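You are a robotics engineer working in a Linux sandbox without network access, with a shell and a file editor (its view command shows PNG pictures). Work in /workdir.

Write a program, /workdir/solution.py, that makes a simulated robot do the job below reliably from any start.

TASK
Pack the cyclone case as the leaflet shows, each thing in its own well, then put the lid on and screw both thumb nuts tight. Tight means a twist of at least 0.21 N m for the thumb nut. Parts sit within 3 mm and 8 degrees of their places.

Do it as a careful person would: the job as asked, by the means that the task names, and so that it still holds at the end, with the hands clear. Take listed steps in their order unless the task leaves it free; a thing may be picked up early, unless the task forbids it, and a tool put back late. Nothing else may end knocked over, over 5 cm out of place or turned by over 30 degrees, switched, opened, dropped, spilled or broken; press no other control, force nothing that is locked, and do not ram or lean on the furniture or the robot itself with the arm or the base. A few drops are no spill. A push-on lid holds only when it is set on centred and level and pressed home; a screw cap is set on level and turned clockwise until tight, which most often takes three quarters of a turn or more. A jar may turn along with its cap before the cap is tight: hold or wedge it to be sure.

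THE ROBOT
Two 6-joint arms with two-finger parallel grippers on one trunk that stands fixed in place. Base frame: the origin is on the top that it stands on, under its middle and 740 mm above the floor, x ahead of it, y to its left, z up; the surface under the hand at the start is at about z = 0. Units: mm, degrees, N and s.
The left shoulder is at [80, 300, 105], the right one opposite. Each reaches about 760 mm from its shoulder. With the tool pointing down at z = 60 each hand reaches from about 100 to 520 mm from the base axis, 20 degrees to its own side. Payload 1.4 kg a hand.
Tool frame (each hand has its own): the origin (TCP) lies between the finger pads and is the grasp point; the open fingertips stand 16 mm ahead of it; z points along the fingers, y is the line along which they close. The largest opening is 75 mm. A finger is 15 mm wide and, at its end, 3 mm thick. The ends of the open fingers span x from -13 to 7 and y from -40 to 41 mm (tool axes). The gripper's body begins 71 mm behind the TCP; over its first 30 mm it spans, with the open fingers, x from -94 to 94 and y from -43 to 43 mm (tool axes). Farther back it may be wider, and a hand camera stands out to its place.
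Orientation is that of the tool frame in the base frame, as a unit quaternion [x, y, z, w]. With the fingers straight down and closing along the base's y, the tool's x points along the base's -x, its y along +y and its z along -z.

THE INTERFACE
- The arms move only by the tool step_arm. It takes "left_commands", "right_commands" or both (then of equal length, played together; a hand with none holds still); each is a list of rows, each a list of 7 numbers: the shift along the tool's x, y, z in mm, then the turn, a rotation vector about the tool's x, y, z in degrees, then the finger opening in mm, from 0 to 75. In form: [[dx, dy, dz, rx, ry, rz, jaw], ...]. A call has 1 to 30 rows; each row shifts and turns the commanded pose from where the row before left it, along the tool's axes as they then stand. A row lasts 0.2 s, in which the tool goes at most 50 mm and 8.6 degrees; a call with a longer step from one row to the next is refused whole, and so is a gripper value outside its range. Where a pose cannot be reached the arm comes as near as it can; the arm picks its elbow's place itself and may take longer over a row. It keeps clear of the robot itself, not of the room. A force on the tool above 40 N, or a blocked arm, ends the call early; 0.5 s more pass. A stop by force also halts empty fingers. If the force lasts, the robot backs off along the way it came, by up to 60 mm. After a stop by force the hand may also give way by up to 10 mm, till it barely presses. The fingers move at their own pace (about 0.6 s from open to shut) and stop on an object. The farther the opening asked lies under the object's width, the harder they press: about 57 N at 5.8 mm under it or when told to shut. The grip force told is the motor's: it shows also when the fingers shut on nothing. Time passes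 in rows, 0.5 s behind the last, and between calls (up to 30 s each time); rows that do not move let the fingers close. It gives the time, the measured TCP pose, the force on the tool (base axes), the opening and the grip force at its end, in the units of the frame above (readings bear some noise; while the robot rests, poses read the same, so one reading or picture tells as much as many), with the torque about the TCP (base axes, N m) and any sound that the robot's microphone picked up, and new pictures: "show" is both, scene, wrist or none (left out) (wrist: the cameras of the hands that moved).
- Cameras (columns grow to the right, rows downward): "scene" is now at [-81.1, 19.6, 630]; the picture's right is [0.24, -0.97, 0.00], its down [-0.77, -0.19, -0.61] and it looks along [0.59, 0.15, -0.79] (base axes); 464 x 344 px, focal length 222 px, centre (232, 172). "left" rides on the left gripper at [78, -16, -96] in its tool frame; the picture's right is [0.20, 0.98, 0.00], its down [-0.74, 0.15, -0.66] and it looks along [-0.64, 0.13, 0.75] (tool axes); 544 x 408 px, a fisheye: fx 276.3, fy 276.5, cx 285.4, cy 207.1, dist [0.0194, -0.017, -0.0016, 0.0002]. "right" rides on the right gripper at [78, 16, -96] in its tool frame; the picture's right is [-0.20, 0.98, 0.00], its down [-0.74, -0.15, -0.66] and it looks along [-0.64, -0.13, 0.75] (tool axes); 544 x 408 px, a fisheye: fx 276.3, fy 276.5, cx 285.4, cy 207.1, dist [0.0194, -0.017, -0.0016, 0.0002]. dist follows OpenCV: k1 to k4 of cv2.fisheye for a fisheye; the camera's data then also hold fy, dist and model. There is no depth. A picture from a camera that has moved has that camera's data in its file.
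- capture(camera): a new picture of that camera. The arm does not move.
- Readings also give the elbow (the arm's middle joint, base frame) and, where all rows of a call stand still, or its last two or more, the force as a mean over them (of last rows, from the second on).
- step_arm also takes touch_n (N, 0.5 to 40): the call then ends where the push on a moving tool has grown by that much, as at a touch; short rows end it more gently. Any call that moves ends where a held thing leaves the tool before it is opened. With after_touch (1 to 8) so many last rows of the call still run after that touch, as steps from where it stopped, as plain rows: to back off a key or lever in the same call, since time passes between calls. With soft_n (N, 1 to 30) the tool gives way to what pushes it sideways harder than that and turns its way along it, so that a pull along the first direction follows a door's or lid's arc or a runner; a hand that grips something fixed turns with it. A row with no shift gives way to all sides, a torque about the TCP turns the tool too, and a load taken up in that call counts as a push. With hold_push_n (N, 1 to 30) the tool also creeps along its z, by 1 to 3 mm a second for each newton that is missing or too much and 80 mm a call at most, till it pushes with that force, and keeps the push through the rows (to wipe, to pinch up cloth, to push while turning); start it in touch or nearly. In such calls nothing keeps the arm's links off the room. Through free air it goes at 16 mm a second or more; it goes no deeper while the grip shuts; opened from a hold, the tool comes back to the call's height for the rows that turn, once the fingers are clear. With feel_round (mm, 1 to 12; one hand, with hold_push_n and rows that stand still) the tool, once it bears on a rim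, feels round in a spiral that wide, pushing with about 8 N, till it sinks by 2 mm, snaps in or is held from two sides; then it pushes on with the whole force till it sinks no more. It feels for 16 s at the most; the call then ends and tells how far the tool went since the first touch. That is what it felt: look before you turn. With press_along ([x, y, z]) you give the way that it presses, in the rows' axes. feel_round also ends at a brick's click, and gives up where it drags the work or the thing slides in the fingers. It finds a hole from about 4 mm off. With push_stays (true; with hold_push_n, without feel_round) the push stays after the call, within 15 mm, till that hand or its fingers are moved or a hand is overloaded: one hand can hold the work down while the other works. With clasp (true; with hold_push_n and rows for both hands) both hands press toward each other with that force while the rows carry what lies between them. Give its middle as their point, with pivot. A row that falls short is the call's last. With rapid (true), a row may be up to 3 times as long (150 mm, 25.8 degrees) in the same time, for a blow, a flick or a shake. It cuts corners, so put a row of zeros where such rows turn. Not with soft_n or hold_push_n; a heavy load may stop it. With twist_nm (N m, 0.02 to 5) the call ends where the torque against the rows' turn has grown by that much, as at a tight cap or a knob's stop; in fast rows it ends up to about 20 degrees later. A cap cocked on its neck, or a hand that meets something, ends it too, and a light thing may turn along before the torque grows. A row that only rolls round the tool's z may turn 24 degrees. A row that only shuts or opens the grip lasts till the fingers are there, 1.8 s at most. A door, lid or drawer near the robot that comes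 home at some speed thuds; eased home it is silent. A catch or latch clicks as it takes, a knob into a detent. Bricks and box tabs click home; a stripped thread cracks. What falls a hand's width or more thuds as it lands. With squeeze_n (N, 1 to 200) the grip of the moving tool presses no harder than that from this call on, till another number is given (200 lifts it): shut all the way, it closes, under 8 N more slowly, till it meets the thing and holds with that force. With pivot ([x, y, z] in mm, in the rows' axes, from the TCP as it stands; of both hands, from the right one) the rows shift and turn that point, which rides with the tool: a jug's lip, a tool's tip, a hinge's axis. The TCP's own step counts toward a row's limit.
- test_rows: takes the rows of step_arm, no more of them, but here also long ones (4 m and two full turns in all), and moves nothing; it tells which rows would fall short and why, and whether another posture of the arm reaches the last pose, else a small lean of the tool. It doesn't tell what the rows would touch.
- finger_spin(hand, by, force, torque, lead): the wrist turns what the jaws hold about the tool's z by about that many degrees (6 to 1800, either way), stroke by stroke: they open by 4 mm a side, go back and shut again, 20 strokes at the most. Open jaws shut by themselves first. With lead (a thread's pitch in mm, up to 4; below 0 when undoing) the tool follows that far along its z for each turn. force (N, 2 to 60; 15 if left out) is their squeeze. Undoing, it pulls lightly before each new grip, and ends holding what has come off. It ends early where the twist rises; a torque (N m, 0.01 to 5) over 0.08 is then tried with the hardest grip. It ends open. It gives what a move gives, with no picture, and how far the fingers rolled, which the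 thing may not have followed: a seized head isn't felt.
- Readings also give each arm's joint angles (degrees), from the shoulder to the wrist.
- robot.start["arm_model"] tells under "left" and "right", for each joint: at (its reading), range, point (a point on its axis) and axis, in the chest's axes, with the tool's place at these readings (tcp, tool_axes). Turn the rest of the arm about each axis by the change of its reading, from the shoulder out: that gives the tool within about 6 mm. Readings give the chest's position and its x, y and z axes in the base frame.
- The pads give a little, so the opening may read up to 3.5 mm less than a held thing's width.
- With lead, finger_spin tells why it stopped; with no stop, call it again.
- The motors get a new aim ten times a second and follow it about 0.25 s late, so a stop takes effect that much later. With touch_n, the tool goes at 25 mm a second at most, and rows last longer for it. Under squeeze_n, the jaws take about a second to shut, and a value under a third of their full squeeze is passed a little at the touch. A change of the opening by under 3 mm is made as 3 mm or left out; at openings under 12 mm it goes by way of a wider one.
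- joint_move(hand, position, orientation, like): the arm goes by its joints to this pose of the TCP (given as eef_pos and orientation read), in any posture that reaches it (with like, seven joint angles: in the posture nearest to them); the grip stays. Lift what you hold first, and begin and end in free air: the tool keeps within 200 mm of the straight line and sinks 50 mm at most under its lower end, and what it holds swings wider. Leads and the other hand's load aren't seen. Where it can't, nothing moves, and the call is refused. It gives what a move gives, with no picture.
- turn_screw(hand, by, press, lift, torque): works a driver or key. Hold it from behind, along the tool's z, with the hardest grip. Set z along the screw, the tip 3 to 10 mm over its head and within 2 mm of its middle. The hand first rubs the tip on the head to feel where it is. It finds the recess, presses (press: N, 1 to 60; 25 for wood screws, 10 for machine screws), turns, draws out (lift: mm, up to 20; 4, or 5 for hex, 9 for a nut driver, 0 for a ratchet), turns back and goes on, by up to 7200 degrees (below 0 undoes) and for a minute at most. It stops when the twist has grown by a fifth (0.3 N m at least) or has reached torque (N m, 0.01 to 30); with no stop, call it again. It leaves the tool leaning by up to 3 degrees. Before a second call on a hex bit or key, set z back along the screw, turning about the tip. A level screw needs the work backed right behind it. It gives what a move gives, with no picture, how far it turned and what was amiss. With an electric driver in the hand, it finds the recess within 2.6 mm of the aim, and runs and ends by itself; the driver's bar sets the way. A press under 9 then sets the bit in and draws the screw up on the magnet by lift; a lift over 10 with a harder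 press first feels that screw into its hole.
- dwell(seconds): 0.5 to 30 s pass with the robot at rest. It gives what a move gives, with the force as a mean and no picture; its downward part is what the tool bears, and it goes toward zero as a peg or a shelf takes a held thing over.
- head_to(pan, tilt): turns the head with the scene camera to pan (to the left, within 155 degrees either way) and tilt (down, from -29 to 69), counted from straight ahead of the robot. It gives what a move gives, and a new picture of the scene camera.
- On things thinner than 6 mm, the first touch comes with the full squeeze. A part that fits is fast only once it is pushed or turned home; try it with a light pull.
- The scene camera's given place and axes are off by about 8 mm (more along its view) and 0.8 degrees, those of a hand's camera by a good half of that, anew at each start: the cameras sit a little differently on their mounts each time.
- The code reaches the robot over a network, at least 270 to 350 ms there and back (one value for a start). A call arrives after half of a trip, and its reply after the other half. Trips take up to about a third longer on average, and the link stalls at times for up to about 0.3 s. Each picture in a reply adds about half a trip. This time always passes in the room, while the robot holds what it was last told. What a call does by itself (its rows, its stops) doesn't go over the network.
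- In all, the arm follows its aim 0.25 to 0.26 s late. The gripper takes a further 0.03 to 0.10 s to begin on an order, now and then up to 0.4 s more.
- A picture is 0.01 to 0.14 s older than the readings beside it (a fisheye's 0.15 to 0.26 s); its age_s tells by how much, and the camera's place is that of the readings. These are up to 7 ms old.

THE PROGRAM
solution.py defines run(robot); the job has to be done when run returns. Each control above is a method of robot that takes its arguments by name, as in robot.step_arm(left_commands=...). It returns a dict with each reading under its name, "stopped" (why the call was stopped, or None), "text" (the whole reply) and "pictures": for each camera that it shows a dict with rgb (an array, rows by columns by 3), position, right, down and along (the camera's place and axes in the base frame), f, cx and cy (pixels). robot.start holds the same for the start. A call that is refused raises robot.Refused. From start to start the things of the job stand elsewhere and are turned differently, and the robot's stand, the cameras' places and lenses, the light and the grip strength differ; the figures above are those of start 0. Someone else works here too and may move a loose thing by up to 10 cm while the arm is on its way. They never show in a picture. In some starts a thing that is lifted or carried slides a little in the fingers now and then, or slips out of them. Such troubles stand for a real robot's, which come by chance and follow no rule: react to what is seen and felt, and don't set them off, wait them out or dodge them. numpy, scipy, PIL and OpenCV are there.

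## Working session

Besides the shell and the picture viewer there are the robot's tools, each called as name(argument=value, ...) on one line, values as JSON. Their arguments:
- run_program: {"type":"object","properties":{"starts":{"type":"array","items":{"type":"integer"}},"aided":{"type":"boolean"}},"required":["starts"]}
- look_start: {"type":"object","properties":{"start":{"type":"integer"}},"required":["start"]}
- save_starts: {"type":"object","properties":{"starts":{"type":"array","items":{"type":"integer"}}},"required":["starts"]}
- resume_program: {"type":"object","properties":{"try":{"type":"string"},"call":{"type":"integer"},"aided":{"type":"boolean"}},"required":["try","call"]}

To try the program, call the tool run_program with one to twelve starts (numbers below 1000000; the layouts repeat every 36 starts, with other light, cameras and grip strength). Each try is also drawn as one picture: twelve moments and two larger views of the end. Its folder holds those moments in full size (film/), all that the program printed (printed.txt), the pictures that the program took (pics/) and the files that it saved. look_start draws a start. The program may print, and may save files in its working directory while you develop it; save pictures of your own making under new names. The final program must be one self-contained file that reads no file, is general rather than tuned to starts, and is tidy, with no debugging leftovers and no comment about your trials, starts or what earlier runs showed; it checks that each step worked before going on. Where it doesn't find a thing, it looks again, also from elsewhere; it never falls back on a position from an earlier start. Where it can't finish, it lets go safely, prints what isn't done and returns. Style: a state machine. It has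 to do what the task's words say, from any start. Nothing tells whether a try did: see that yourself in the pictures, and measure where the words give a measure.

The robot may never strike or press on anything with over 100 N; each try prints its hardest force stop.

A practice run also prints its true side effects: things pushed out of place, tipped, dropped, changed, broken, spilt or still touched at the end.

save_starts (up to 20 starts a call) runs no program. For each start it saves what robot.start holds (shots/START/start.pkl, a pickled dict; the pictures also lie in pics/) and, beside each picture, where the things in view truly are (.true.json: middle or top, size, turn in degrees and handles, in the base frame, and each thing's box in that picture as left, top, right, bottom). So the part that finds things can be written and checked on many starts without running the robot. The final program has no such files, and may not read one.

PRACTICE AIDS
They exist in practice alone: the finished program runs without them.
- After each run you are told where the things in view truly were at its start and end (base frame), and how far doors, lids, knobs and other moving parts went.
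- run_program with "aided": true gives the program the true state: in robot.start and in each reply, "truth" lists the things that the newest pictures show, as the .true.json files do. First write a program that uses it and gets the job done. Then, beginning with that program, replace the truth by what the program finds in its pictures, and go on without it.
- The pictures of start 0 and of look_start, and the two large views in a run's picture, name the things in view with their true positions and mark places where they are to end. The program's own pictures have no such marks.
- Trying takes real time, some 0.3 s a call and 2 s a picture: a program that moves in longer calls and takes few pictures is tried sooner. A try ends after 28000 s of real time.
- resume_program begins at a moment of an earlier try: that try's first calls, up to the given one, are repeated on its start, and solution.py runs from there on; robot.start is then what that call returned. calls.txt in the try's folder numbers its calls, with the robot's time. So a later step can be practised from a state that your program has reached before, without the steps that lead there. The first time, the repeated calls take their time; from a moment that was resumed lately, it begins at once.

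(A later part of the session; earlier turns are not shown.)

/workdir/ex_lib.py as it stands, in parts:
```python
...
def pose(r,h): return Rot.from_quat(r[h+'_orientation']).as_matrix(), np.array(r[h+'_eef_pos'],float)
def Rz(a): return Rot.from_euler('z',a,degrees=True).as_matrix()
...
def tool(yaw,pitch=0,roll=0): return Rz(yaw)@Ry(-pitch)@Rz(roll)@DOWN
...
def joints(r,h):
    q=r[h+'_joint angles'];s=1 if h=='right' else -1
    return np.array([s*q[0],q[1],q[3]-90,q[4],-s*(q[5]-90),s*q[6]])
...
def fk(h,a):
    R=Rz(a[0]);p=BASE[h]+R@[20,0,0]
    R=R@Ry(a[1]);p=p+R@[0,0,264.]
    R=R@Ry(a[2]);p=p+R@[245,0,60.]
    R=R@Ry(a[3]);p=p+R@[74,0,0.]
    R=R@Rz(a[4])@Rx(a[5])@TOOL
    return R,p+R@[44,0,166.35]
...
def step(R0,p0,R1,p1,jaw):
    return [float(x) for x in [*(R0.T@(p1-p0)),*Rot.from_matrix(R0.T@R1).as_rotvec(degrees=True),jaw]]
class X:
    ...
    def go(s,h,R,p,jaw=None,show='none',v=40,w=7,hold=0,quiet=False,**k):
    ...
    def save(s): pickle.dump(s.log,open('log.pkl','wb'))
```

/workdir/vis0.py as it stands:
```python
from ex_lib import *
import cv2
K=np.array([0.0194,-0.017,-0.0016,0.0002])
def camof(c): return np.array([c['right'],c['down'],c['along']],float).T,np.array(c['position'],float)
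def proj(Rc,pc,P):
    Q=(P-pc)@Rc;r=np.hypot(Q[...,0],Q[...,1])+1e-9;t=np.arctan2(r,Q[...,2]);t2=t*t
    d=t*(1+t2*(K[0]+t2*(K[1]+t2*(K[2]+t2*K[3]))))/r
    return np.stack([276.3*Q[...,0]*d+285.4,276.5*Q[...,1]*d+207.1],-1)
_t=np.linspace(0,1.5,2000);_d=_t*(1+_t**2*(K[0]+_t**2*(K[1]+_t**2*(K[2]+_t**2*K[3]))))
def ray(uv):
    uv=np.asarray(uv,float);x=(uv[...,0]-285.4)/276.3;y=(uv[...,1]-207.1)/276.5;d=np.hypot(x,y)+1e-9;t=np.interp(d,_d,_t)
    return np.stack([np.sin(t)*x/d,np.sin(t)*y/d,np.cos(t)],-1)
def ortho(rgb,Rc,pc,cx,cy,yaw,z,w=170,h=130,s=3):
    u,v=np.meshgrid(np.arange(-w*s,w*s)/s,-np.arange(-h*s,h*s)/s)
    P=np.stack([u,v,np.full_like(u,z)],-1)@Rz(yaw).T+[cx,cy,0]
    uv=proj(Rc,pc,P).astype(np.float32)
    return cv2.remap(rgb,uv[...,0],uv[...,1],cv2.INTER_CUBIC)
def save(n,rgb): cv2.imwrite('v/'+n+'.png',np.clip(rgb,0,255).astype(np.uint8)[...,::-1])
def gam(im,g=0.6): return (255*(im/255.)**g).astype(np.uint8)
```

```bash
cd /workdir; cat > cal1.py <<'E'
exec(open('cal0.py').read().split('def model')[0])
def model(x,d):
    h,a,G,Rc,pc,Rt,pt,R,p,lag=d;k=0 if h=='left' else 1;y=x[2+k*24:26+k*24]
    R0,p0=fk(h,a);R1,p1=fk(h,a+y[:6]+y[12:18]*G+y[18:24]*np.tanh((G-G0)/g0))
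    Rm=R0.T@Rc@Rot.from_rotvec(y[6:9],degrees=True).as_matrix();pm=R0.T@(pc-p0)+y[9:12]
    return R1@Rm,p1+R1@pm
def res(x,d):
    Rp,pp=model(x,d);Rt=d[5];pt=d[6]*(1+x[1])+[350,20,40+x[0]]
    return np.r_[Rot.from_matrix(Rt@Rp.T).as_rotvec(degrees=True),pt+Rt@[0,0,150]-pp-Rp@[0,0,150]]
G0=0
for name,sg,sl,g0 in(('offs',1e-4,1e-4,1),('play',.2,1,.02),('play',.2,1,.1)):
    sig=np.r_[10,.05,np.tile([5]*6+[1]*3+[5]*3+[sg]*6+[sl]*6,2)]
    s=least_squares(lambda x:np.r_[np.concatenate([res(x,d)/[.1,.1,.1,.4,.4,.4] for d in D]),x/sig],np.zeros(50),loss='soft_l1',x_scale=sig)
    print(name,'z,scale',s.x[:2]*[1,100]);print(s.x[2:].reshape(8,6));r=np.array([res(s.x,d) for d in D]);print('rms',r.std(0),'max',abs(r).max(0))
    if name=='offs':
        for d,rr in zip(D,r):
            A=Rz(d[1][0]).T;print(d[0][0],d[1].round(0),A@rr[:3],A@rr[3:],d[2][3:])
E
python3 cal1.py
```

```text
offs z,scale [ 9.86 -2.55]
[[-1.66 -0.64  0.32 -2.43  0.35 -1.27]
 [-0.3  -0.3   0.11  2.92 -3.51 -3.96]
 [ 0.    0.    0.    0.    0.    0.  ]
 [ 0.   -0.    0.   -0.    0.    0.  ]
 [ 1.04 -0.25 -1.16 -0.43 -0.32  3.27]
 [-0.75  0.19  0.77  4.08 -3.16  4.15]
 [-0.    0.   -0.    0.   -0.    0.  ]
 [-0.   -0.   -0.    0.   -0.    0.  ]]
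rms [0.41 0.2  0.17 1.29 1.32 1.43] max [1.7  0.66 0.32 4.08 2.62 3.14]
r [37. 17. -9. 70. -3. 56.] [ 0.3  -0.09 -0.03] [-1.26 -1.69  1.62] [ 0.27 -0.   -0.  ]
r [ 27.  18. -20.  81.  -3.  45.] [ 0.28 -0.59  0.09] [-0.94  0.04  1.15] [ 0.24  0.   -0.  ]
r [42.  2.  1. 78.  2. 37.] [-0.2  -0.22 -0.25] [1.43 1.54 0.37] [ 0.19 -0.03 -0.  ]
r [ 40.  32. -32.  82.   2.  32.] [-0.13 -0.08 -0.  ] [-0.73  0.52  0.1 ] [ 0.17 -0.03 -0.  ]
r [ 50.  25. -22.  74.   1.  54.] [-0.04  0.14  0.06] [-0.05 -1.16 -0.42] [ 0.29 -0.03 -0.01]
r [49.  8.  2. 69.  1. 50.] [-0.17 -0.02  0.17] [0.08 1.94 0.31] [ 0.26 -0.03 -0.  ]
r [51. 12. -5. 73. -1. 51.] [-0.03  0.07 -0.15] [ 0.56 -0.2  -0.37] [ 0.2  -0.01 -0.  ]
r [ 37.  26. -28.  78.   3.  62.] [ 0.29 -0.11  0.25] [-0.73 -1.43  1.46] [ 0.32 -0.05 -0.01]
r [ 50.  16. -11.  78.   4.  25.] [-0.47 -0.04 -0.22] [ 1.09  1.25 -0.83] [ 0.15 -0.04 -0.  ]
r [ 52.  16. -19.  80.  -3.  32.] [-0.3   0.12 -0.15] [ 1.14  1.84 -0.79] [ 0.27  0.01 -0.  ]
r [ 26.  17. -12.  76.  -2.  57.] [ 0.26 -0.19 -0.02] [-1.71 -0.65  2.73] [ 0.21 -0.01 -0.  ]
r [ 68.  32. -39.  82.   0. -86.] [-0.56  1.61 -0.11] [ 2.54  0.7  -1.73] [0.36 0.03 0.01]
r [ 48.  18. -20.  83.   1.  52.] [-0.01 -0.02  0.23] [ 1.39  2.14 -0.76] [ 0.19 -0.03 -0.  ]
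r [ 43.  26. -21.  77.   4.  72.] [ 0.35 -0.19  0.25] [-0.91 -1.46 -0.2 ] [ 0.17 -0.06 -0.  ]
l [-51.  20. -21.  85.  -1. -38.] [0.1  0.06 0.1 ] [ 1.52  0.4  -2.25] [0.13 0.03 0.  ]
l [-44.   2.   9.  66.  -2. -40.] [ 0.25 -0.11 -0.2 ] [ 0.74 -1.44  0.87] [0.28 0.03 0.  ]
l [-44.  10.  -2.  76.   0. -52.] [-0.1  -0.12 -0.18] [-0.31 -1.07  0.49] [0.16 0.02 0.  ]
l [-35.  18. -11.  79.   0. -38.] [-0.2  -0.1   0.06] [-1.83  0.07  0.52] [0.06 0.02 0.  ]
l [-48.   4.   2.  71.   3.  72.] [0.02 0.03 0.07] [-0.24 -0.31 -0.14] [ 0.3  -0.05 -0.01]
l [-31.   3.   9.  67.   1. -61.] [-0.08 -0.18 -0.26] [-1.17 -0.98  2.86] [0.27 0.02 0.  ]
l [-42.  13.  -5.  76.  -0.  -3.] [ 0.1  -0.18  0.32] [-0.83  0.45 -0.25] [0.13 0.   0.  ]
l [-65.  15.  -5.  67.   3.  55.] [0.23 0.47 0.1 ] [ 1.17  2.36 -2.97] [ 0.28 -0.05 -0.01]
l [ -29.   13.  -13.   84.    1. -103.] [-0.58  0.43 -0.08] [-0.04  0.12  0.96] [0.14 0.02 0.  ]
l [-64.  12.  -7.  76.   1.  71.] [0.18 0.46 0.22] [ 2.28  0.71 -1.89] [ 0.22 -0.03 -0.  ]
l [-36.  17. -16.  77.  -1. -94.] [-0.02  0.   -0.28] [-0.67  0.59  0.46] [0.29 0.03 0.01]
l [-47.   6.   2.  70.  -3.   1.] [ 0.34 -0.11  0.08] [ 1.11 -0.31 -0.14] [0.27 0.02 0.  ]
l [-43.  11.  -1.  75.   1.  50.] [-0.18 -0.15 -0.03] [-1.56 -1.66  0.02] [ 0.1  -0.03 -0.  ]
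l [-54.  18. -15.  72.  -2. -73.] [0.43 0.16 0.04] [ 2.02  3.57 -3.14] [0.33 0.05 0.01]
play z,scale [ 5.81 -2.32]
[[-1.69 -2.36 -3.09 -2.24  0.36 -1.29]
 [-0.15 -0.31  0.11  3.08 -3.39  0.73]
 [ 0.    0.23  0.73  0.07  0.01  0.  ]
 [ 0.   -0.09 -0.11 -0.1   0.14  0.44]
 [ 0.98 -1.3  -0.36 -0.83 -0.15  3.34]
 [-0.7   0.04  0.55  4.11 -2.8   8.03]
 [-0.    0.07 -0.02  0.09 -0.    0.  ]
 [ 0.   -0.05 -0.01 -0.03  0.12  0.39]]
rms [0.46 0.21 0.14 1.21 1.37 1.14] max [2.11 0.86 0.34 3.89 2.69 2.64]
play z,scale [ 5.57 -2.3 ]
[[-1.69 -2.44 -3.42 -2.29  0.39 -1.29]
 [-0.11 -0.3   0.11  3.14 -3.41  1.28]
 [-0.    0.24  0.78  0.08  0.    0.  ]
 [ 0.   -0.09 -0.11  0.01  0.52  1.55]
 [ 0.99 -1.3  -0.27 -1.48 -0.19  3.32]
 [-0.73  0.08  0.58  4.05 -2.76  8.21]
 [ 0.    0.07 -0.04  0.06  0.    0.  ]
 [-0.   -0.05 -0.01  0.7   0.2   1.15]]
rms [0.44 0.22 0.15 1.18 1.39 1.13] max [1.97 0.88 0.33 3.66 2.71 2.64]
```

```bash
cd /workdir; cat > ex1.py <<'E'
def run(robot):
    x=X(robot);t0=time.time()
    x.go('left',tool(0,20),[500,330,170])
    for j in (75,55,35,15,0):
        x.go('left',tool(0,20),[500,330,170],jaw=j,hold=4,show='wrist',quiet=True);print(x.r['left_width'])
    print('time',time.time()-t0)
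    # look at right gripper
    x.go('left',tool(-60,35),[300,30,260],jaw=75)
    for R,p in((tool(50,10,-110),[380,-70,190]),(tool(50,10,-20),[380,-70,190]),(tool(50,10,70),[380,-70,190])):
        x.go('right',R,p,jaw=75)
        x.go('left',tool(-60,35),[300,30,260],jaw=75,hold=2,show='wrist')
    x.go('right',tool(50,10,70),[380,-70,190],jaw=0,hold=4)
    x.go('left',tool(-60,35),[300,30,260],jaw=75,hold=2,show='both')
    print('time',time.time()-t0)
    x.go('left',tool(0,20),[500,330,190],jaw=40)
    for pit,r in((30,560),(50,620),(62,640),(75,660)):
        R=tool(0,pit);p=np.array([r,350,90.])
        x.go('left',R,p)
        rw=[step(R,p,R,p-[0,0,5],40)]*22
        rr=robot.step_arm(left_commands=rw,touch_n=5,show='wrist');x.log.append(dict(h='left',r=rr))
        print(pit,pose(rr,'left')[1],joints(rr,'left'),rr['stopped'],rr['left_contact_force'],rr['left_moment'],rr['t'])
        Rm,pm=pose(rr,'left');x.cmd['left']=(Rm,pm)
        x.go('left',R,p)
    x.save();print(time.time()-t0)
E
cat ex_lib.py ex1.py > solution.py
```

```text
(no output)
```

run_program(starts=[3,39,75], aided=true)

```text
start 3: the program ran to its end; ended at 60 s after 27 calls; force stops 0; side effects: none; picture: runs/007_start3/film.png
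truly, at the start (base frame, mm): cyclone case middle [350.0, -80.0, 51.0], turned -90.0 degrees; large battery middle [399.0, -269.0, 31.0], turned 40.0 degrees; large battery middle [454.0, -367.0, 31.0], turned -36.0 degrees; large battery middle [325.0, -250.0, 31.0], turned -90.0 degrees; large battery middle [197.0, -161.0, 31.0], turned -100.0 degrees; tablet tube middle [410.0, 241.0, 33.0], turned 175.0 degrees; antiseptic flask middle [355.0, 93.0, 33.0], turned 6.0 degrees; pocket radio middle [232.0, -305.0, 31.0], turned 2.0 degrees; pocket torch middle [235.0, -259.0, 15.0], turned 0.0 degrees; flat sardine tin middle [443.0, 139.0, 30.0], turned -52.0 degrees; flat sardine tin middle [501.0, -455.0, 30.0], turned -169.0 degrees; storm candle middle [210.0, -3.0, 29.0], turned -111.0 degrees; storm candle middle [284.0, 94.0, 29.0], turned -86.0 degrees; storm candle middle [217.0, 58.0, 29.0], turned -99.0 degrees; storm matchbox middle [325.0, -330.0, 27.0], turned -105.0 degrees; bandage roll middle [485.0, -250.0, 27.0], turned -178.0 degrees
truly, at the end (base frame, mm): cyclone case middle [350.0, -80.0, 51.0], turned -90.0 degrees; large battery middle [399.0, -269.0, 31.0], turned 40.0 degrees; large battery middle [454.0, -367.0, 31.0], turned -36.0 degrees; large battery middle [325.0, -250.0, 31.0], turned -90.0 degrees; large battery middle [197.0, -161.0, 31.0], turned -100.0 degrees; tablet tube middle [410.0, 241.0, 33.0], turned 175.0 degrees; antiseptic flask middle [355.0, 93.0, 33.0], turned 6.0 degrees; pocket radio middle [232.0, -305.0, 31.0], turned 2.0 degrees; pocket torch middle [235.0, -259.0, 15.0], turned 0.0 degrees; flat sardine tin middle [443.0, 139.0, 30.0], turned -52.0 degrees; flat sardine tin middle [501.0, -455.0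, 30.0], turned -169.0 degrees; storm candle middle [210.0, -3.0, 29.0], turned -111.0 degrees; storm candle middle [284.0, 94.0, 29.0], turned -86.0 degrees; storm candle middle [217.0, 58.0, 29.0], turned -99.0 degrees; storm matchbox middle [325.0, -330.0, 27.0], turned -105.0 degrees; bandage roll middle [485.0, -250.0, 27.0], turned -178.0 degrees
0.  30. 260.] err [ 2.2  0.5 -2.8] dq [ 0.2   0.64 -0.27  0.33  0.32 -0.36] mv [0 0 0 0 0 0] F [2.1, -2.0, 2.0] None t 32.7
time 71.1565101146698
l cmd [500. 330. 190.] err [-143.1 -264.8   61.3] dq [-40.64 -26.38  26.15 -11.62  -5.42   6.5 ] mv [ 1  1 -1  1  1 -1] F [-3.5, 1.8, -4.3] None t 34.5
l cmd [560. 350.  90.] err [-202.9 -285.1  160.2] dq [-42.87 -24.76  -2.17  25.18  -3.57   4.86] mv [ 1 -1  1 -1 -1  1] F [-2.3, 1.3, -2.9] None t 35.6
30 [357.5  64.9 249.1] [-36.6   9.4 -21.7  70.6  -6.7  10.2] stopped in row 2 (left hand): the force on the tool changed by as much as was asked; the commanded pose now lies on the row's line, as far along as the tool got [-1.2, 0.1, 0.6] [-0.02, -0.02, -0.02] 36.9
l cmd [560. 350.  90.] err [ 0.5 -1.   8.7] dq [-0.07 -0.66 -0.77  0.68 -0.17  0.06] mv [ 1  1  1 -1  1 -1] F [6.0, 0.5, 2.7] None t 40.1
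l cmd [620. 350.  90.] err [ 0.5  4.  -7.2] dq [ 0.21  1.2  -0.92  0.85  0.74  0.21] mv [-1 -1  1 -1 -1 -1] F [9.5, 0.6, -0.4] None t 41.6
50 [623.4 352.5  11.3] [ 6.3 38.2  2.6 -1.4 -4.2  4.2] stopped in row 20 (left hand): the force on the tool changed by as much as was asked; the commanded pose now lies on the row's line, as far along as the tool got [0.4, 0.6, -1.2] [-0.01, -0.03, 0.02] 46.5
l cmd [620. 350.  90.] err [ -2.    2.  -11.2] dq [0.21 1.   0.18 0.15 0.24 0.11] mv [-1 -1 -1  1 -1 -1] F [1.5, -0.2, -2.3] None t 48.1
l cmd [640. 350.  90.] err [-1.4  1.4 -9.4] dq [ 0.21  1.11 -1.21  2.15  0.05  0.24] mv [ 1 -1  1 -1 -1 -1] F [7.5, 0.8, -0.5] None t 49.4
62 [638.2 351.1  36.7] [  6.4  35.7   9.  -16.2  -5.6   3.2] stopped in row 15 (left hand): the force on the tool changed by as much as was asked; the commanded pose now lies on the row's line, as far along as the tool got [0.4, -0.6, 0.9] [0.07, 0.17, 0.03] 53.2
l cmd [640. 350.  90.] err [ -2.4   0.5 -11.5] dq [ 0.21  0.81  0.59 -0.15 -0.35 -0.16] mv [-1 -1 -1  1 -1 -1] F [-0.9, 0.0, -2.4] None t 54.6
l cmd [660. 350.  90.] err [ 0.3  1.3 10.4] dq [ 0.17 -0.96 -0.56  1.14 -0.09 -0.24] mv [ 1  1  1 -1 -1 -1] F [2.1, -0.3, 1.9] None t 55.9
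75 [661.6 350.9  69.7] [  6.4  36.4  12.7 -34.6  -6.1   1.5] stopped in row 8 (left hand): the force on the tool changed by as much as was asked; the commanded pose now lies on the row's line, as far along as the tool got [-0.2, 0.5, 0.2] [0.02, 0.01, 0.03] 58.3
l cmd [660. 350.  90.] err [ -5.3  -0.4 -17.3] dq [ 0.07  0.84  1.04  0.34  0.01 -0.24] mv [-1 -1 -1  1  1  1] F [-0.8, 0.1, -4.1] None t 59.5
123.39223861694336

start 39: the program ran to its end; ended at 55 s after 27 calls; force stops 0; side effects: none; picture: runs/007_start39/film.png
truly, at the start (base frame, mm): cyclone case middle [350.0, -80.0, 51.0], turned -90.0 degrees; large battery middle [399.0, -269.0, 31.0], turned 40.0 degrees; large battery middle [454.0, -367.0, 31.0], turned -36.0 degrees; large battery middle [325.0, -250.0, 31.0], turned -90.0 degrees; large battery middle [197.0, -161.0, 31.0], turned -100.0 degrees; tablet tube middle [410.0, 241.0, 33.0], turned 175.0 degrees; antiseptic flask middle [355.0, 93.0, 33.0], turned 6.0 degrees; pocket radio middle [232.0, -305.0, 31.0], turned 2.0 degrees; pocket torch middle [235.0, -259.0, 15.0], turned 0.0 degrees; flat sardine tin middle [443.0, 139.0, 30.0], turned -52.0 degrees; flat sardine tin middle [501.0, -455.0, 30.0], turned -169.0 degrees; storm candle middle [210.0, -3.0, 29.0], turned -111.0 degrees; storm candle middle [284.0, 94.0, 29.0], turned -86.0 degrees; storm candle middle [217.0, 58.0, 29.0], turned -99.0 degrees; storm matchbox middle [325.0, -330.0, 27.0], turned -105.0 degrees; bandage roll middle [485.0, -250.0, 27.0], turned -178.0 degrees
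truly, at the end (base frame, mm): cyclone case middle [350.0, -80.0, 51.0], turned -90.0 degrees; large battery middle [399.0, -269.0, 31.0], turned 40.0 degrees; large battery middle [454.0, -367.0, 31.0], turned -36.0 degrees; large battery middle [325.0, -250.0, 31.0], turned -90.0 degrees; large battery middle [197.0, -161.0, 31.0], turned -100.0 degrees; tablet tube middle [410.0, 241.0, 33.0], turned 175.0 degrees; antiseptic flask middle [355.0, 93.0, 33.0], turned 6.0 degrees; pocket radio middle [232.0, -305.0, 31.0], turned 2.0 degrees; pocket torch middle [235.0, -259.0, 15.0], turned 0.0 degrees; flat sardine tin middle [443.0, 139.0, 30.0], turned -52.0 degrees; flat sardine tin middle [501.0, -455.0, 30.0], turned -169.0 degrees; storm candle middle [210.0, -3.0, 29.0], turned -111.0 degrees; storm candle middle [284.0, 94.0, 29.0], turned -86.0 degrees; storm candle middle [217.0, 58.0, 29.0], turned -99.0 degrees; storm matchbox middle [325.0, -330.0, 27.0], turned -105.0 degrees; bandage roll middle [485.0, -250.0, 27.0], turned -178.0 degrees
-0.47  0.02 -0.06] mv [0 0 0 0 0 0] F [1.6, -0.8, 1.9] None t 33.8
time 76.35965299606323
l cmd [500. 330. 190.] err [-149.5 -269.4   62.6] dq [-41.74 -26.98  26.65 -11.72  -5.52   6.7 ] mv [ 1  1 -1  1  1 -1] F [-1.4, 0.8, -1.2] None t 35.6
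l cmd [560. 350.  90.] err [-209.4 -289.4  162.5] dq [-43.97 -25.56  -1.67  25.08  -3.77   5.06] mv [ 1 -1  1 -1 -1  1] F [-2.2, 1.4, -2.0] None t 36.7
30 [350.7  60.2 251. ] [-37.7   8.7 -21.2  70.5  -6.9  10.5] stopped in row 2 (left hand): the force on the tool changed by as much as was asked; the commanded pose now lies on the row's line, as far along as the tool got [0.1, -0.4, 0.6] [0.01, 0.0, 0.01] 38.0
l cmd [560. 350.  90.] err [-204.2 -286.8  160.7] dq [-43.07 -25.06  -1.77  24.78  -3.77   4.96] mv [ 1  1  1 -1  1 -1] F [-5.0, 2.9, -7.1] None t 39.4
l cmd [620. 350.  90.] err [-264.2 -286.8  160.9] dq [-42.99 -22.9  -14.92  55.65  -2.06   6.41] mv [-1 -1  1 -1 -1 -1] F [-3.5, 1.8, -2.2] None t 40.5
50 [355.9  62.9 251. ] [-36.9   9.2 -21.7  70.5  -6.8  10.3] stopped in row 2 (left hand): the force on the tool changed by as much as was asked; the commanded pose now lies on the row's line, as far along as the tool got [-4.5, 3.3, -6.4] [-0.08, -0.03, -0.05] 41.8
l cmd [620. 350.  90.] err [-260.1 -284.3  158.9] dq [-42.49 -22.4  -15.12  55.65  -2.06   6.31] mv [ 1  1  1 -1  1 -1] F [-3.0, 1.8, -2.3] None t 43.0
l cmd [640. 350.  90.] err [-264.  -299.8  151.1] dq [-42.09 -28.69  -9.81  57.15  -3.05   6.24] mv [ 1 -1  1 -1 -1 -1] F [3.4, -2.4, 4.2] None t 44.3
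62 [374.5  52.8 233. ] [-35.6   0.1  -1.5  47.3  -8.7   9.2] stopped in row 4 (left hand): the force on the tool changed by as much as was asked; the commanded pose now lies on the row's line, as far along as the tool got [-0.9, 0.8, -2.9] [0.0, -0.06, -0.02] 46.1
l cmd [640. 350.  90.] err [-1.2 -4.2  7. ] dq [-0.49 -0.89 -0.11  0.75  0.25  0.04] mv [ 1  1  1 -1  1 -1] F [0.1, 0.6, 2.4] None t 49.8
l cmd [660. 350.  90.] err [-1.7 -1.2  6.3] dq [-0.23 -0.96  0.04  1.04  0.31  0.36] mv [ 1  1  1 -1 -1 -1] F [-0.5, -1.0, 3.2] None t 51.1
75 [658.5 349.6  69. ] [  6.2  35.8  13.5 -34.6  -5.9   1.9] stopped in row 8 (left hand): the force on the tool changed by as much as was asked; the commanded pose now lies on the row's line, as far along as the tool got [0.1, -1.1, -0.7] [0.07, 0.03, 0.09] 53.6
l cmd [660. 350.  90.] err [ -4.9  -0.7 -18.6] dq [-0.03  1.04  1.04 -0.16  0.01 -0.14] mv [ 1 -1 -1  1 -1 -1] F [-1.6, -0.3, -3.3] None t 54.9
121.24557971954346

start 75: the program ran to its end; ended at 59 s after 27 calls; force stops 0; side effects: none; picture: runs/007_start75/film.png
truly, at the start (base frame, mm): cyclone case middle [350.0, -80.0, 51.0], turned -90.0 degrees; large battery middle [399.0, -269.0, 31.0], turned 40.0 degrees; large battery middle [454.0, -367.0, 31.0], turned -36.0 degrees; large battery middle [325.0, -250.0, 31.0], turned -90.0 degrees; large battery middle [197.0, -161.0, 31.0], turned -100.0 degrees; tablet tube middle [410.0, 241.0, 33.0], turned 175.0 degrees; antiseptic flask middle [355.0, 93.0, 33.0], turned 6.0 degrees; pocket radio middle [232.0, -305.0, 31.0], turned 2.0 degrees; pocket torch middle [235.0, -259.0, 15.0], turned 0.0 degrees; flat sardine tin middle [443.0, 139.0, 30.0], turned -52.0 degrees; flat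 sardine tin middle [501.0, -455.0, 30.0], turned -169.0 degrees; storm candle middle [210.0, -3.0, 29.0], turned -111.0 degrees; storm candle middle [284.0, 94.0, 29.0], turned -86.0 degrees; storm candle middle [217.0, 58.0, 29.0], turned -99.0 degrees; storm matchbox middle [325.0, -330.0, 27.0], turned -105.0 degrees; bandage roll middle [485.0, -250.0, 27.0], turned -178.0 degrees
truly, at the end (base frame, mm): cyclone case middle [350.0, -80.0, 51.0], turned -90.0 degrees; large battery middle [399.0, -269.0, 31.0], turned 40.0 degrees; large battery middle [454.0, -367.0, 31.0], turned -36.0 degrees; large battery middle [325.0, -250.0, 31.0], turned -90.0 degrees; large battery middle [197.0, -161.0, 31.0], turned -100.0 degrees; tablet tube middle [410.0, 241.0, 33.0], turned 175.0 degrees; antiseptic flask middle [355.0, 93.0, 33.0], turned 6.0 degrees; pocket radio middle [232.0, -305.0, 31.0], turned 2.0 degrees; pocket torch middle [235.0, -259.0, 15.0], turned 0.0 degrees; flat sardine tin middle [443.0, 139.0, 30.0], turned -52.0 degrees; flat sardine tin middle [501.0, -455.0, 30.0], turned -169.0 degrees; storm candle middle [210.0, -3.0, 29.0], turned -111.0 degrees; storm candle middle [284.0, 94.0, 29.0], turned -86.0 degrees; storm candle middle [217.0, 58.0, 29.0], turned -99.0 degrees; storm matchbox middle [325.0, -330.0, 27.0], turned -105.0 degrees; bandage roll middle [485.0, -250.0, 27.0], turned -178.0 degrees
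. 260.] err [-0.4  1.  -3.2] dq [ 0.    0.14  0.43  0.13  0.22 -0.46] mv [0 0 0 0 0 0] F [1.5, -0.8, 2.1] None t 32.5
time 73.43485569953918
l cmd [500. 330. 190.] err [-145.9 -267.2   62.3] dq [-41.04 -26.28  25.75 -11.22  -5.62   6.6 ] mv [ 1  1 -1  1  1 -1] F [-3.7, 0.6, -3.8] None t 34.2
l cmd [560. 350.  90.] err [-205.8 -287.2  162.4] dq [-43.27 -24.86  -2.67  25.58  -3.87   4.96] mv [ 1 -1  1 -1 -1  1] F [-3.6, 2.1, -3.4] None t 35.2
30 [353.6  63.1 250.1] [-37.    9.3 -21.9  71.2  -7.   10.3] stopped in row 2 (left hand): the force on the tool changed by as much as was asked; the commanded pose now lies on the row's line, as far along as the tool got [-2.7, 1.1, -3.8] [-0.03, -0.04, -0.04] 36.6
l cmd [560. 350.  90.] err [-0.7  1.2  7.7] dq [ 0.23 -0.06 -1.57  1.78 -0.27  0.36] mv [ 1  1  1 -1  1 -1] F [-3.1, -0.4, -0.4] None t 39.7
l cmd [620. 350.  90.] err [ 1.4  5.4 -6.1] dq [ 0.41  1.5  -1.72  1.55  0.34  0.81] mv [-1 -1  1 -1 -1 -1] F [8.4, 1.5, 0.0] None t 41.1
50 [623.6 355.8  11.2] [ 6.6 38.3  2.7 -1.7 -4.6  4.7] stopped in row 21 (left hand): the force on the tool changed by as much as was asked; the commanded pose now lies on the row's line, as far along as the tool got [-2.3, -0.2, 0.5] [0.03, -0.04, -0.03] 46.1
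l cmd [620. 350.  90.] err [ -3.    1.1 -11.2] dq [ 0.21  1.   -0.12  0.85 -0.06 -0.19] mv [-1 -1 -1  1 -1 -1] F [-2.4, -1.1, -2.6] None t 47.6
l cmd [640. 350.  90.] err [-1.4  2.7 -7.8] dq [ 0.31  1.11 -1.51  2.55  0.05  0.14] mv [ 1 -1  1 -1 -1 -1] F [6.5, 1.4, 0.5] None t 48.9
62 [638.1 351.7  36.4] [  6.5  35.8   8.9 -16.1  -5.5   3.1] stopped in row 15 (left hand): the force on the tool changed by as much as was asked; the commanded pose now lies on the row's line, as far along as the tool got [-0.7, 1.5, 0.4] [0.05, 0.21, 0.09] 52.6
l cmd [640. 350.  90.] err [ -2.3   2.6 -10.9] dq [ 0.21  0.91 -0.01  0.55  0.05  0.14] mv [-1 -1 -1  1 -1 -1] F [1.0, 0.5, -3.9] None t 54.0
l cmd [660. 350.  90.] err [1.4 1.2 8.7] dq [-0.03 -0.56 -0.86  1.04  0.31 -0.24] mv [ 1  1  1 -1 -1 -1] F [0.4, 0.1, 2.5] None t 55.2
75 [661.3 351.1  69. ] [  6.3  36.4  12.7 -34.5  -5.7   1.4] stopped in row 8 (left hand): the force on the tool changed by as much as was asked; the commanded pose now lies on the row's line, as far along as the tool got [0.6, 0.8, -0.1] [0.02, 0.23, -0.06] 57.6
l cmd [660. 350.  90.] err [ -6.   -0.2 -17.3] dq [ 0.07  0.74  0.94  0.64  0.01 -0.34] mv [ 1 -1 -1  1 -1  1] F [0.1, 0.5, -3.0] None t 58.8
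122.79014706611633
```

```bash
cd /workdir; ls runs
```

```text
004_start2
005_start3
006_start9
007_start3
007_start39
007_start75
```

```bash
cd /workdir; head -20 runs/007_start3/printed.txt | cut -c1-200; python3 - <<'E'
from vis0 import *
L=pickle.load(open('runs/007_start3/log.pkl','rb'))
print(L[15]['r']['text'][:1500])
ims=[e['r']['pictures']['left']['rgb'][::-1,::-1] for e in L if 'left' in e['r']['pictures']]
print(len(ims))
save('a',gam(np.vstack([np.hstack(ims[i*3:i*3+3]) for i in range(3)]),.75))
E
```

```text
l cmd [500. 330. 170.] err [-5.5 -2.2  2.8] dq [-0.44 -1.3   1.38  0.08  0.48 -0.4 ] mv [ 1  1 -1 -1 -1  1] F [-7.1, -1.3, -4.3] None t 1.5
75.1
55.1
35.1
15.1
0.0
time 29.633327960968018
l cmd [300.  30. 260.] err [ 2.6  0.4 -2.2] dq [ 0.3   0.74 -0.47  0.33  0.32 -0.46] mv [-1 -1  1 -1 -1  1] F [3.9, -3.8, 4.8] None t 15.2
r cmd [380. -70. 190.] err [ 3.2 -2.5 -7.7] dq [-0.41  0.77  0.49 -0.39 -0.38 -0.31] mv [ 1 -1 -1  1  1  1] F [2.7, 1.0, 0.2] None t 17.9
l cmd [300.  30. 260.] err [ 2.4  0.4 -2.4] dq [ 0.2   0.74 -0.37  0.33  0.32 -0.36] mv [0 0 0 0 0 0] F [2.5, -1.9, 2.8] None t 19.4
unreachable [380. -70. 190.] [ 34.07  34.99 -47.76  93.15   2.73   4.3 ]
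l cmd [300.  30. 260.] err [ 2.3  0.4 -2.5] dq [ 0.2   0.74 -0.37  0.33  0.32 -0.36] mv [0 0 0 0 0 0] F [1.9, -1.9, 3.0] None t 21.1
r cmd [380. -70. 190.] err [-1.2 -2.5  1.1] dq [-0.25 -0.49  0.44  0.04  0.1   0.52] mv [ 1  1 -1  1 -1 -1] F [-2.8, -3.8, -2.4] None t 27.4
l cmd [300.  30. 260.] err [ 2.3  0.5 -2.8] dq [ 0.2   0.64 -0.37  0.33  0.32 -0.36] mv [0 0 0 0 0 0] F [1.8, -1.0, 1.7] None t 28.8
r cmd [380. -70. 190.] err [-1.1 -2.4  1.2] dq [-0.35 -0.49  0.44  0.04  0.2   0.52] mv [0 0 0 0 0 0] F [-4.4, -3.3, -3.0] None t 31.2
l cmd [300.  30. 260.] err [ 2.2  0.5 -2.8] dq [ 0.2   0.64 -0.27  0.33  0.32 -0.36] mv [0 0 0 0 0 0] F [2.1, -2.0, 2.0] None t 32.7
time 71.1565101146698
l cmd [500. 330. 190.] err [-143.1 -264.8   61.3] dq [-40.64 -26.38  26.15 -11.62  -5.42   6.5 ] mv [ 1  1 -1  1  1 -1] F [-3.5, 1.8, -4.3] None t 34.5
l cmd [560. 350.  90.] err [-202.9 -285.1  160.2] dq [-42.87 -24.76  -2.17  25.18  -3.57   4.86] mv [ 1 -1  1 -1 -1  1] F [-2.3, 1.3, -2.9] None t 35.6
30 [357.5  64.9 249.1] [-36.6   9.4 -21.7  70.6  -6.7  10.2] stopped in row 2 (left hand): the force on the tool changed by as much as was asked; the commanded pose now lies on the row's line, as far 
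t: 35.6
left_eef_pos: [357.1, 64.9, 250.2]
left_orientation: [0.397, 0.875, -0.117, 0.253]
left_contact_force: [-2.3, 1.3, -2.9]
left_moment: [0.02, 0.0, -0.05]
left_width: 39.7
left_finger_force: 0.0
left_joint angles: [36.6, 9.5, 0.0, 68.0, 70.9, 83.3, -10.3]
left_elbow: [110.8, 261.9, 365.1]
left hand out of reach, approached as far as the arm can: row 1 (row 1: the arm would meet the other arm; short by 29.0 mm and 2.0 degrees)
right_eef_pos: [379.0, -72.3, 191.3]
right_orientation: [0.86, -0.503, 0.013, -0.087]
right_contact_force: [-2.7, -2.0, -2.6]
right_moment: [0.02, -0.01, -0.05]
right_width: 0.0
right_finger_force: 34.7
right_joint angles: [41.1, 21.8, 0.0, 63.3, 84.9, 88.3, -78.1]
right_elbow: [149.2, -222.0, 350.0]
left joints allow a turn about the tool's z of: [10.0, 0.0]
chest position: [0.1, 0.2, 105.0]
chest axes: [[1.0, 0.0, 0.0], [0.0, 1.0, 0.0], [0.0, 0.0, 1.0]]
head pan, tilt: [5.1, 58.9]
13
```

View /workdir/v/a.png

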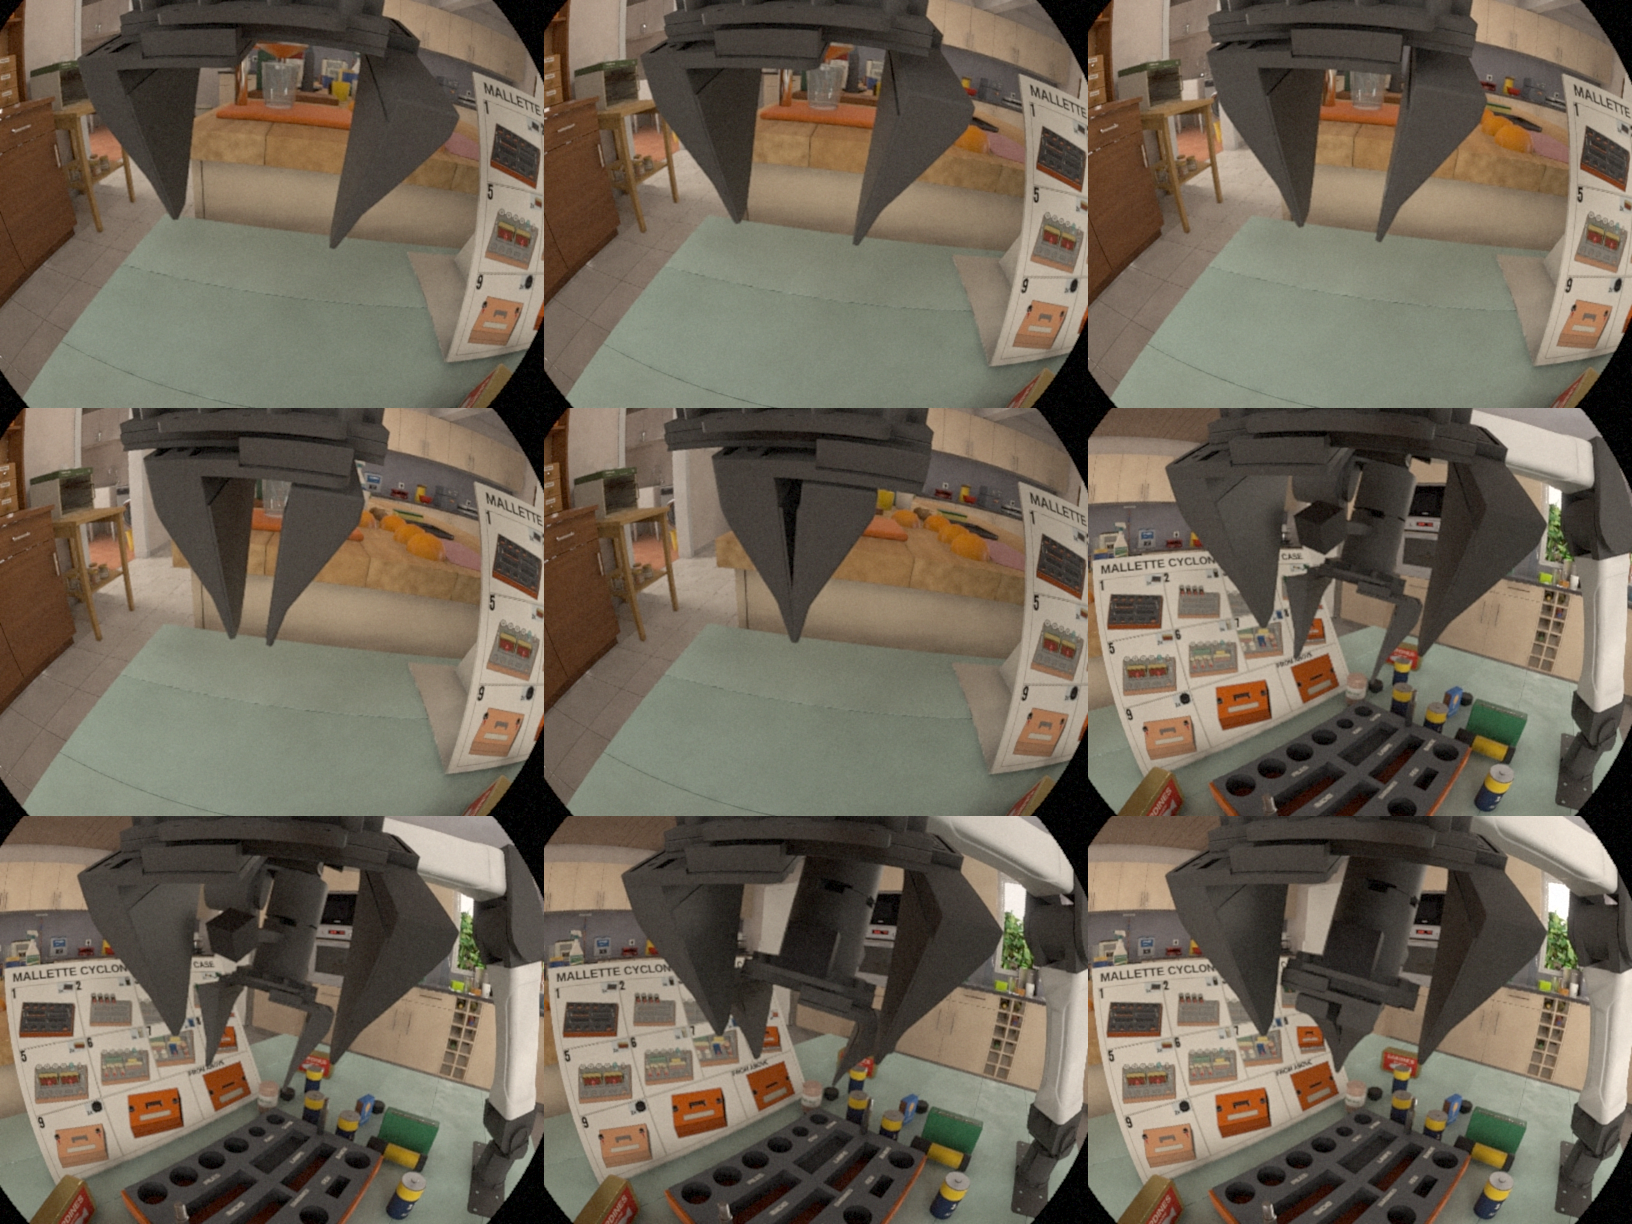

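```bash
cd /workdir
python3 - <<'E'
from vis0 import *
ims=[]
for s in (3,):
    L=pickle.load(open(f'runs/007_start{s}/log.pkl','rb'))
    I=[e['r']['pictures']['left']['rgb'] for e in L if 'left' in e['r']['pictures']]
    for k in (0,3):
        im=gam(cv2.resize(cv2.GaussianBlur(I[k],(0,0),.6)[150:408,70:480],None,fx=4,fy=4,interpolation=cv2.INTER_CUBIC),.6)
        for x in range(80,480,20): cv2.line(im,((x-70)*4+2,0),((x-70)*4+2,12),(255,255,0));cv2.putText(im,str(x),((x-70)*4-12,26),0,.45,(255,255,0))
        for y in range(160,408,20): cv2.line(im,(0,(y-150)*4+2),(12,(y-150)*4+2),(255,255,0));cv2.putText(im,str(y),(14,(y-150)*4+6),0,.45,(255,255,0))
        ims.append(im)
save('a',np.vstack(ims)[:2000])
E
```

```text
(no output)
```

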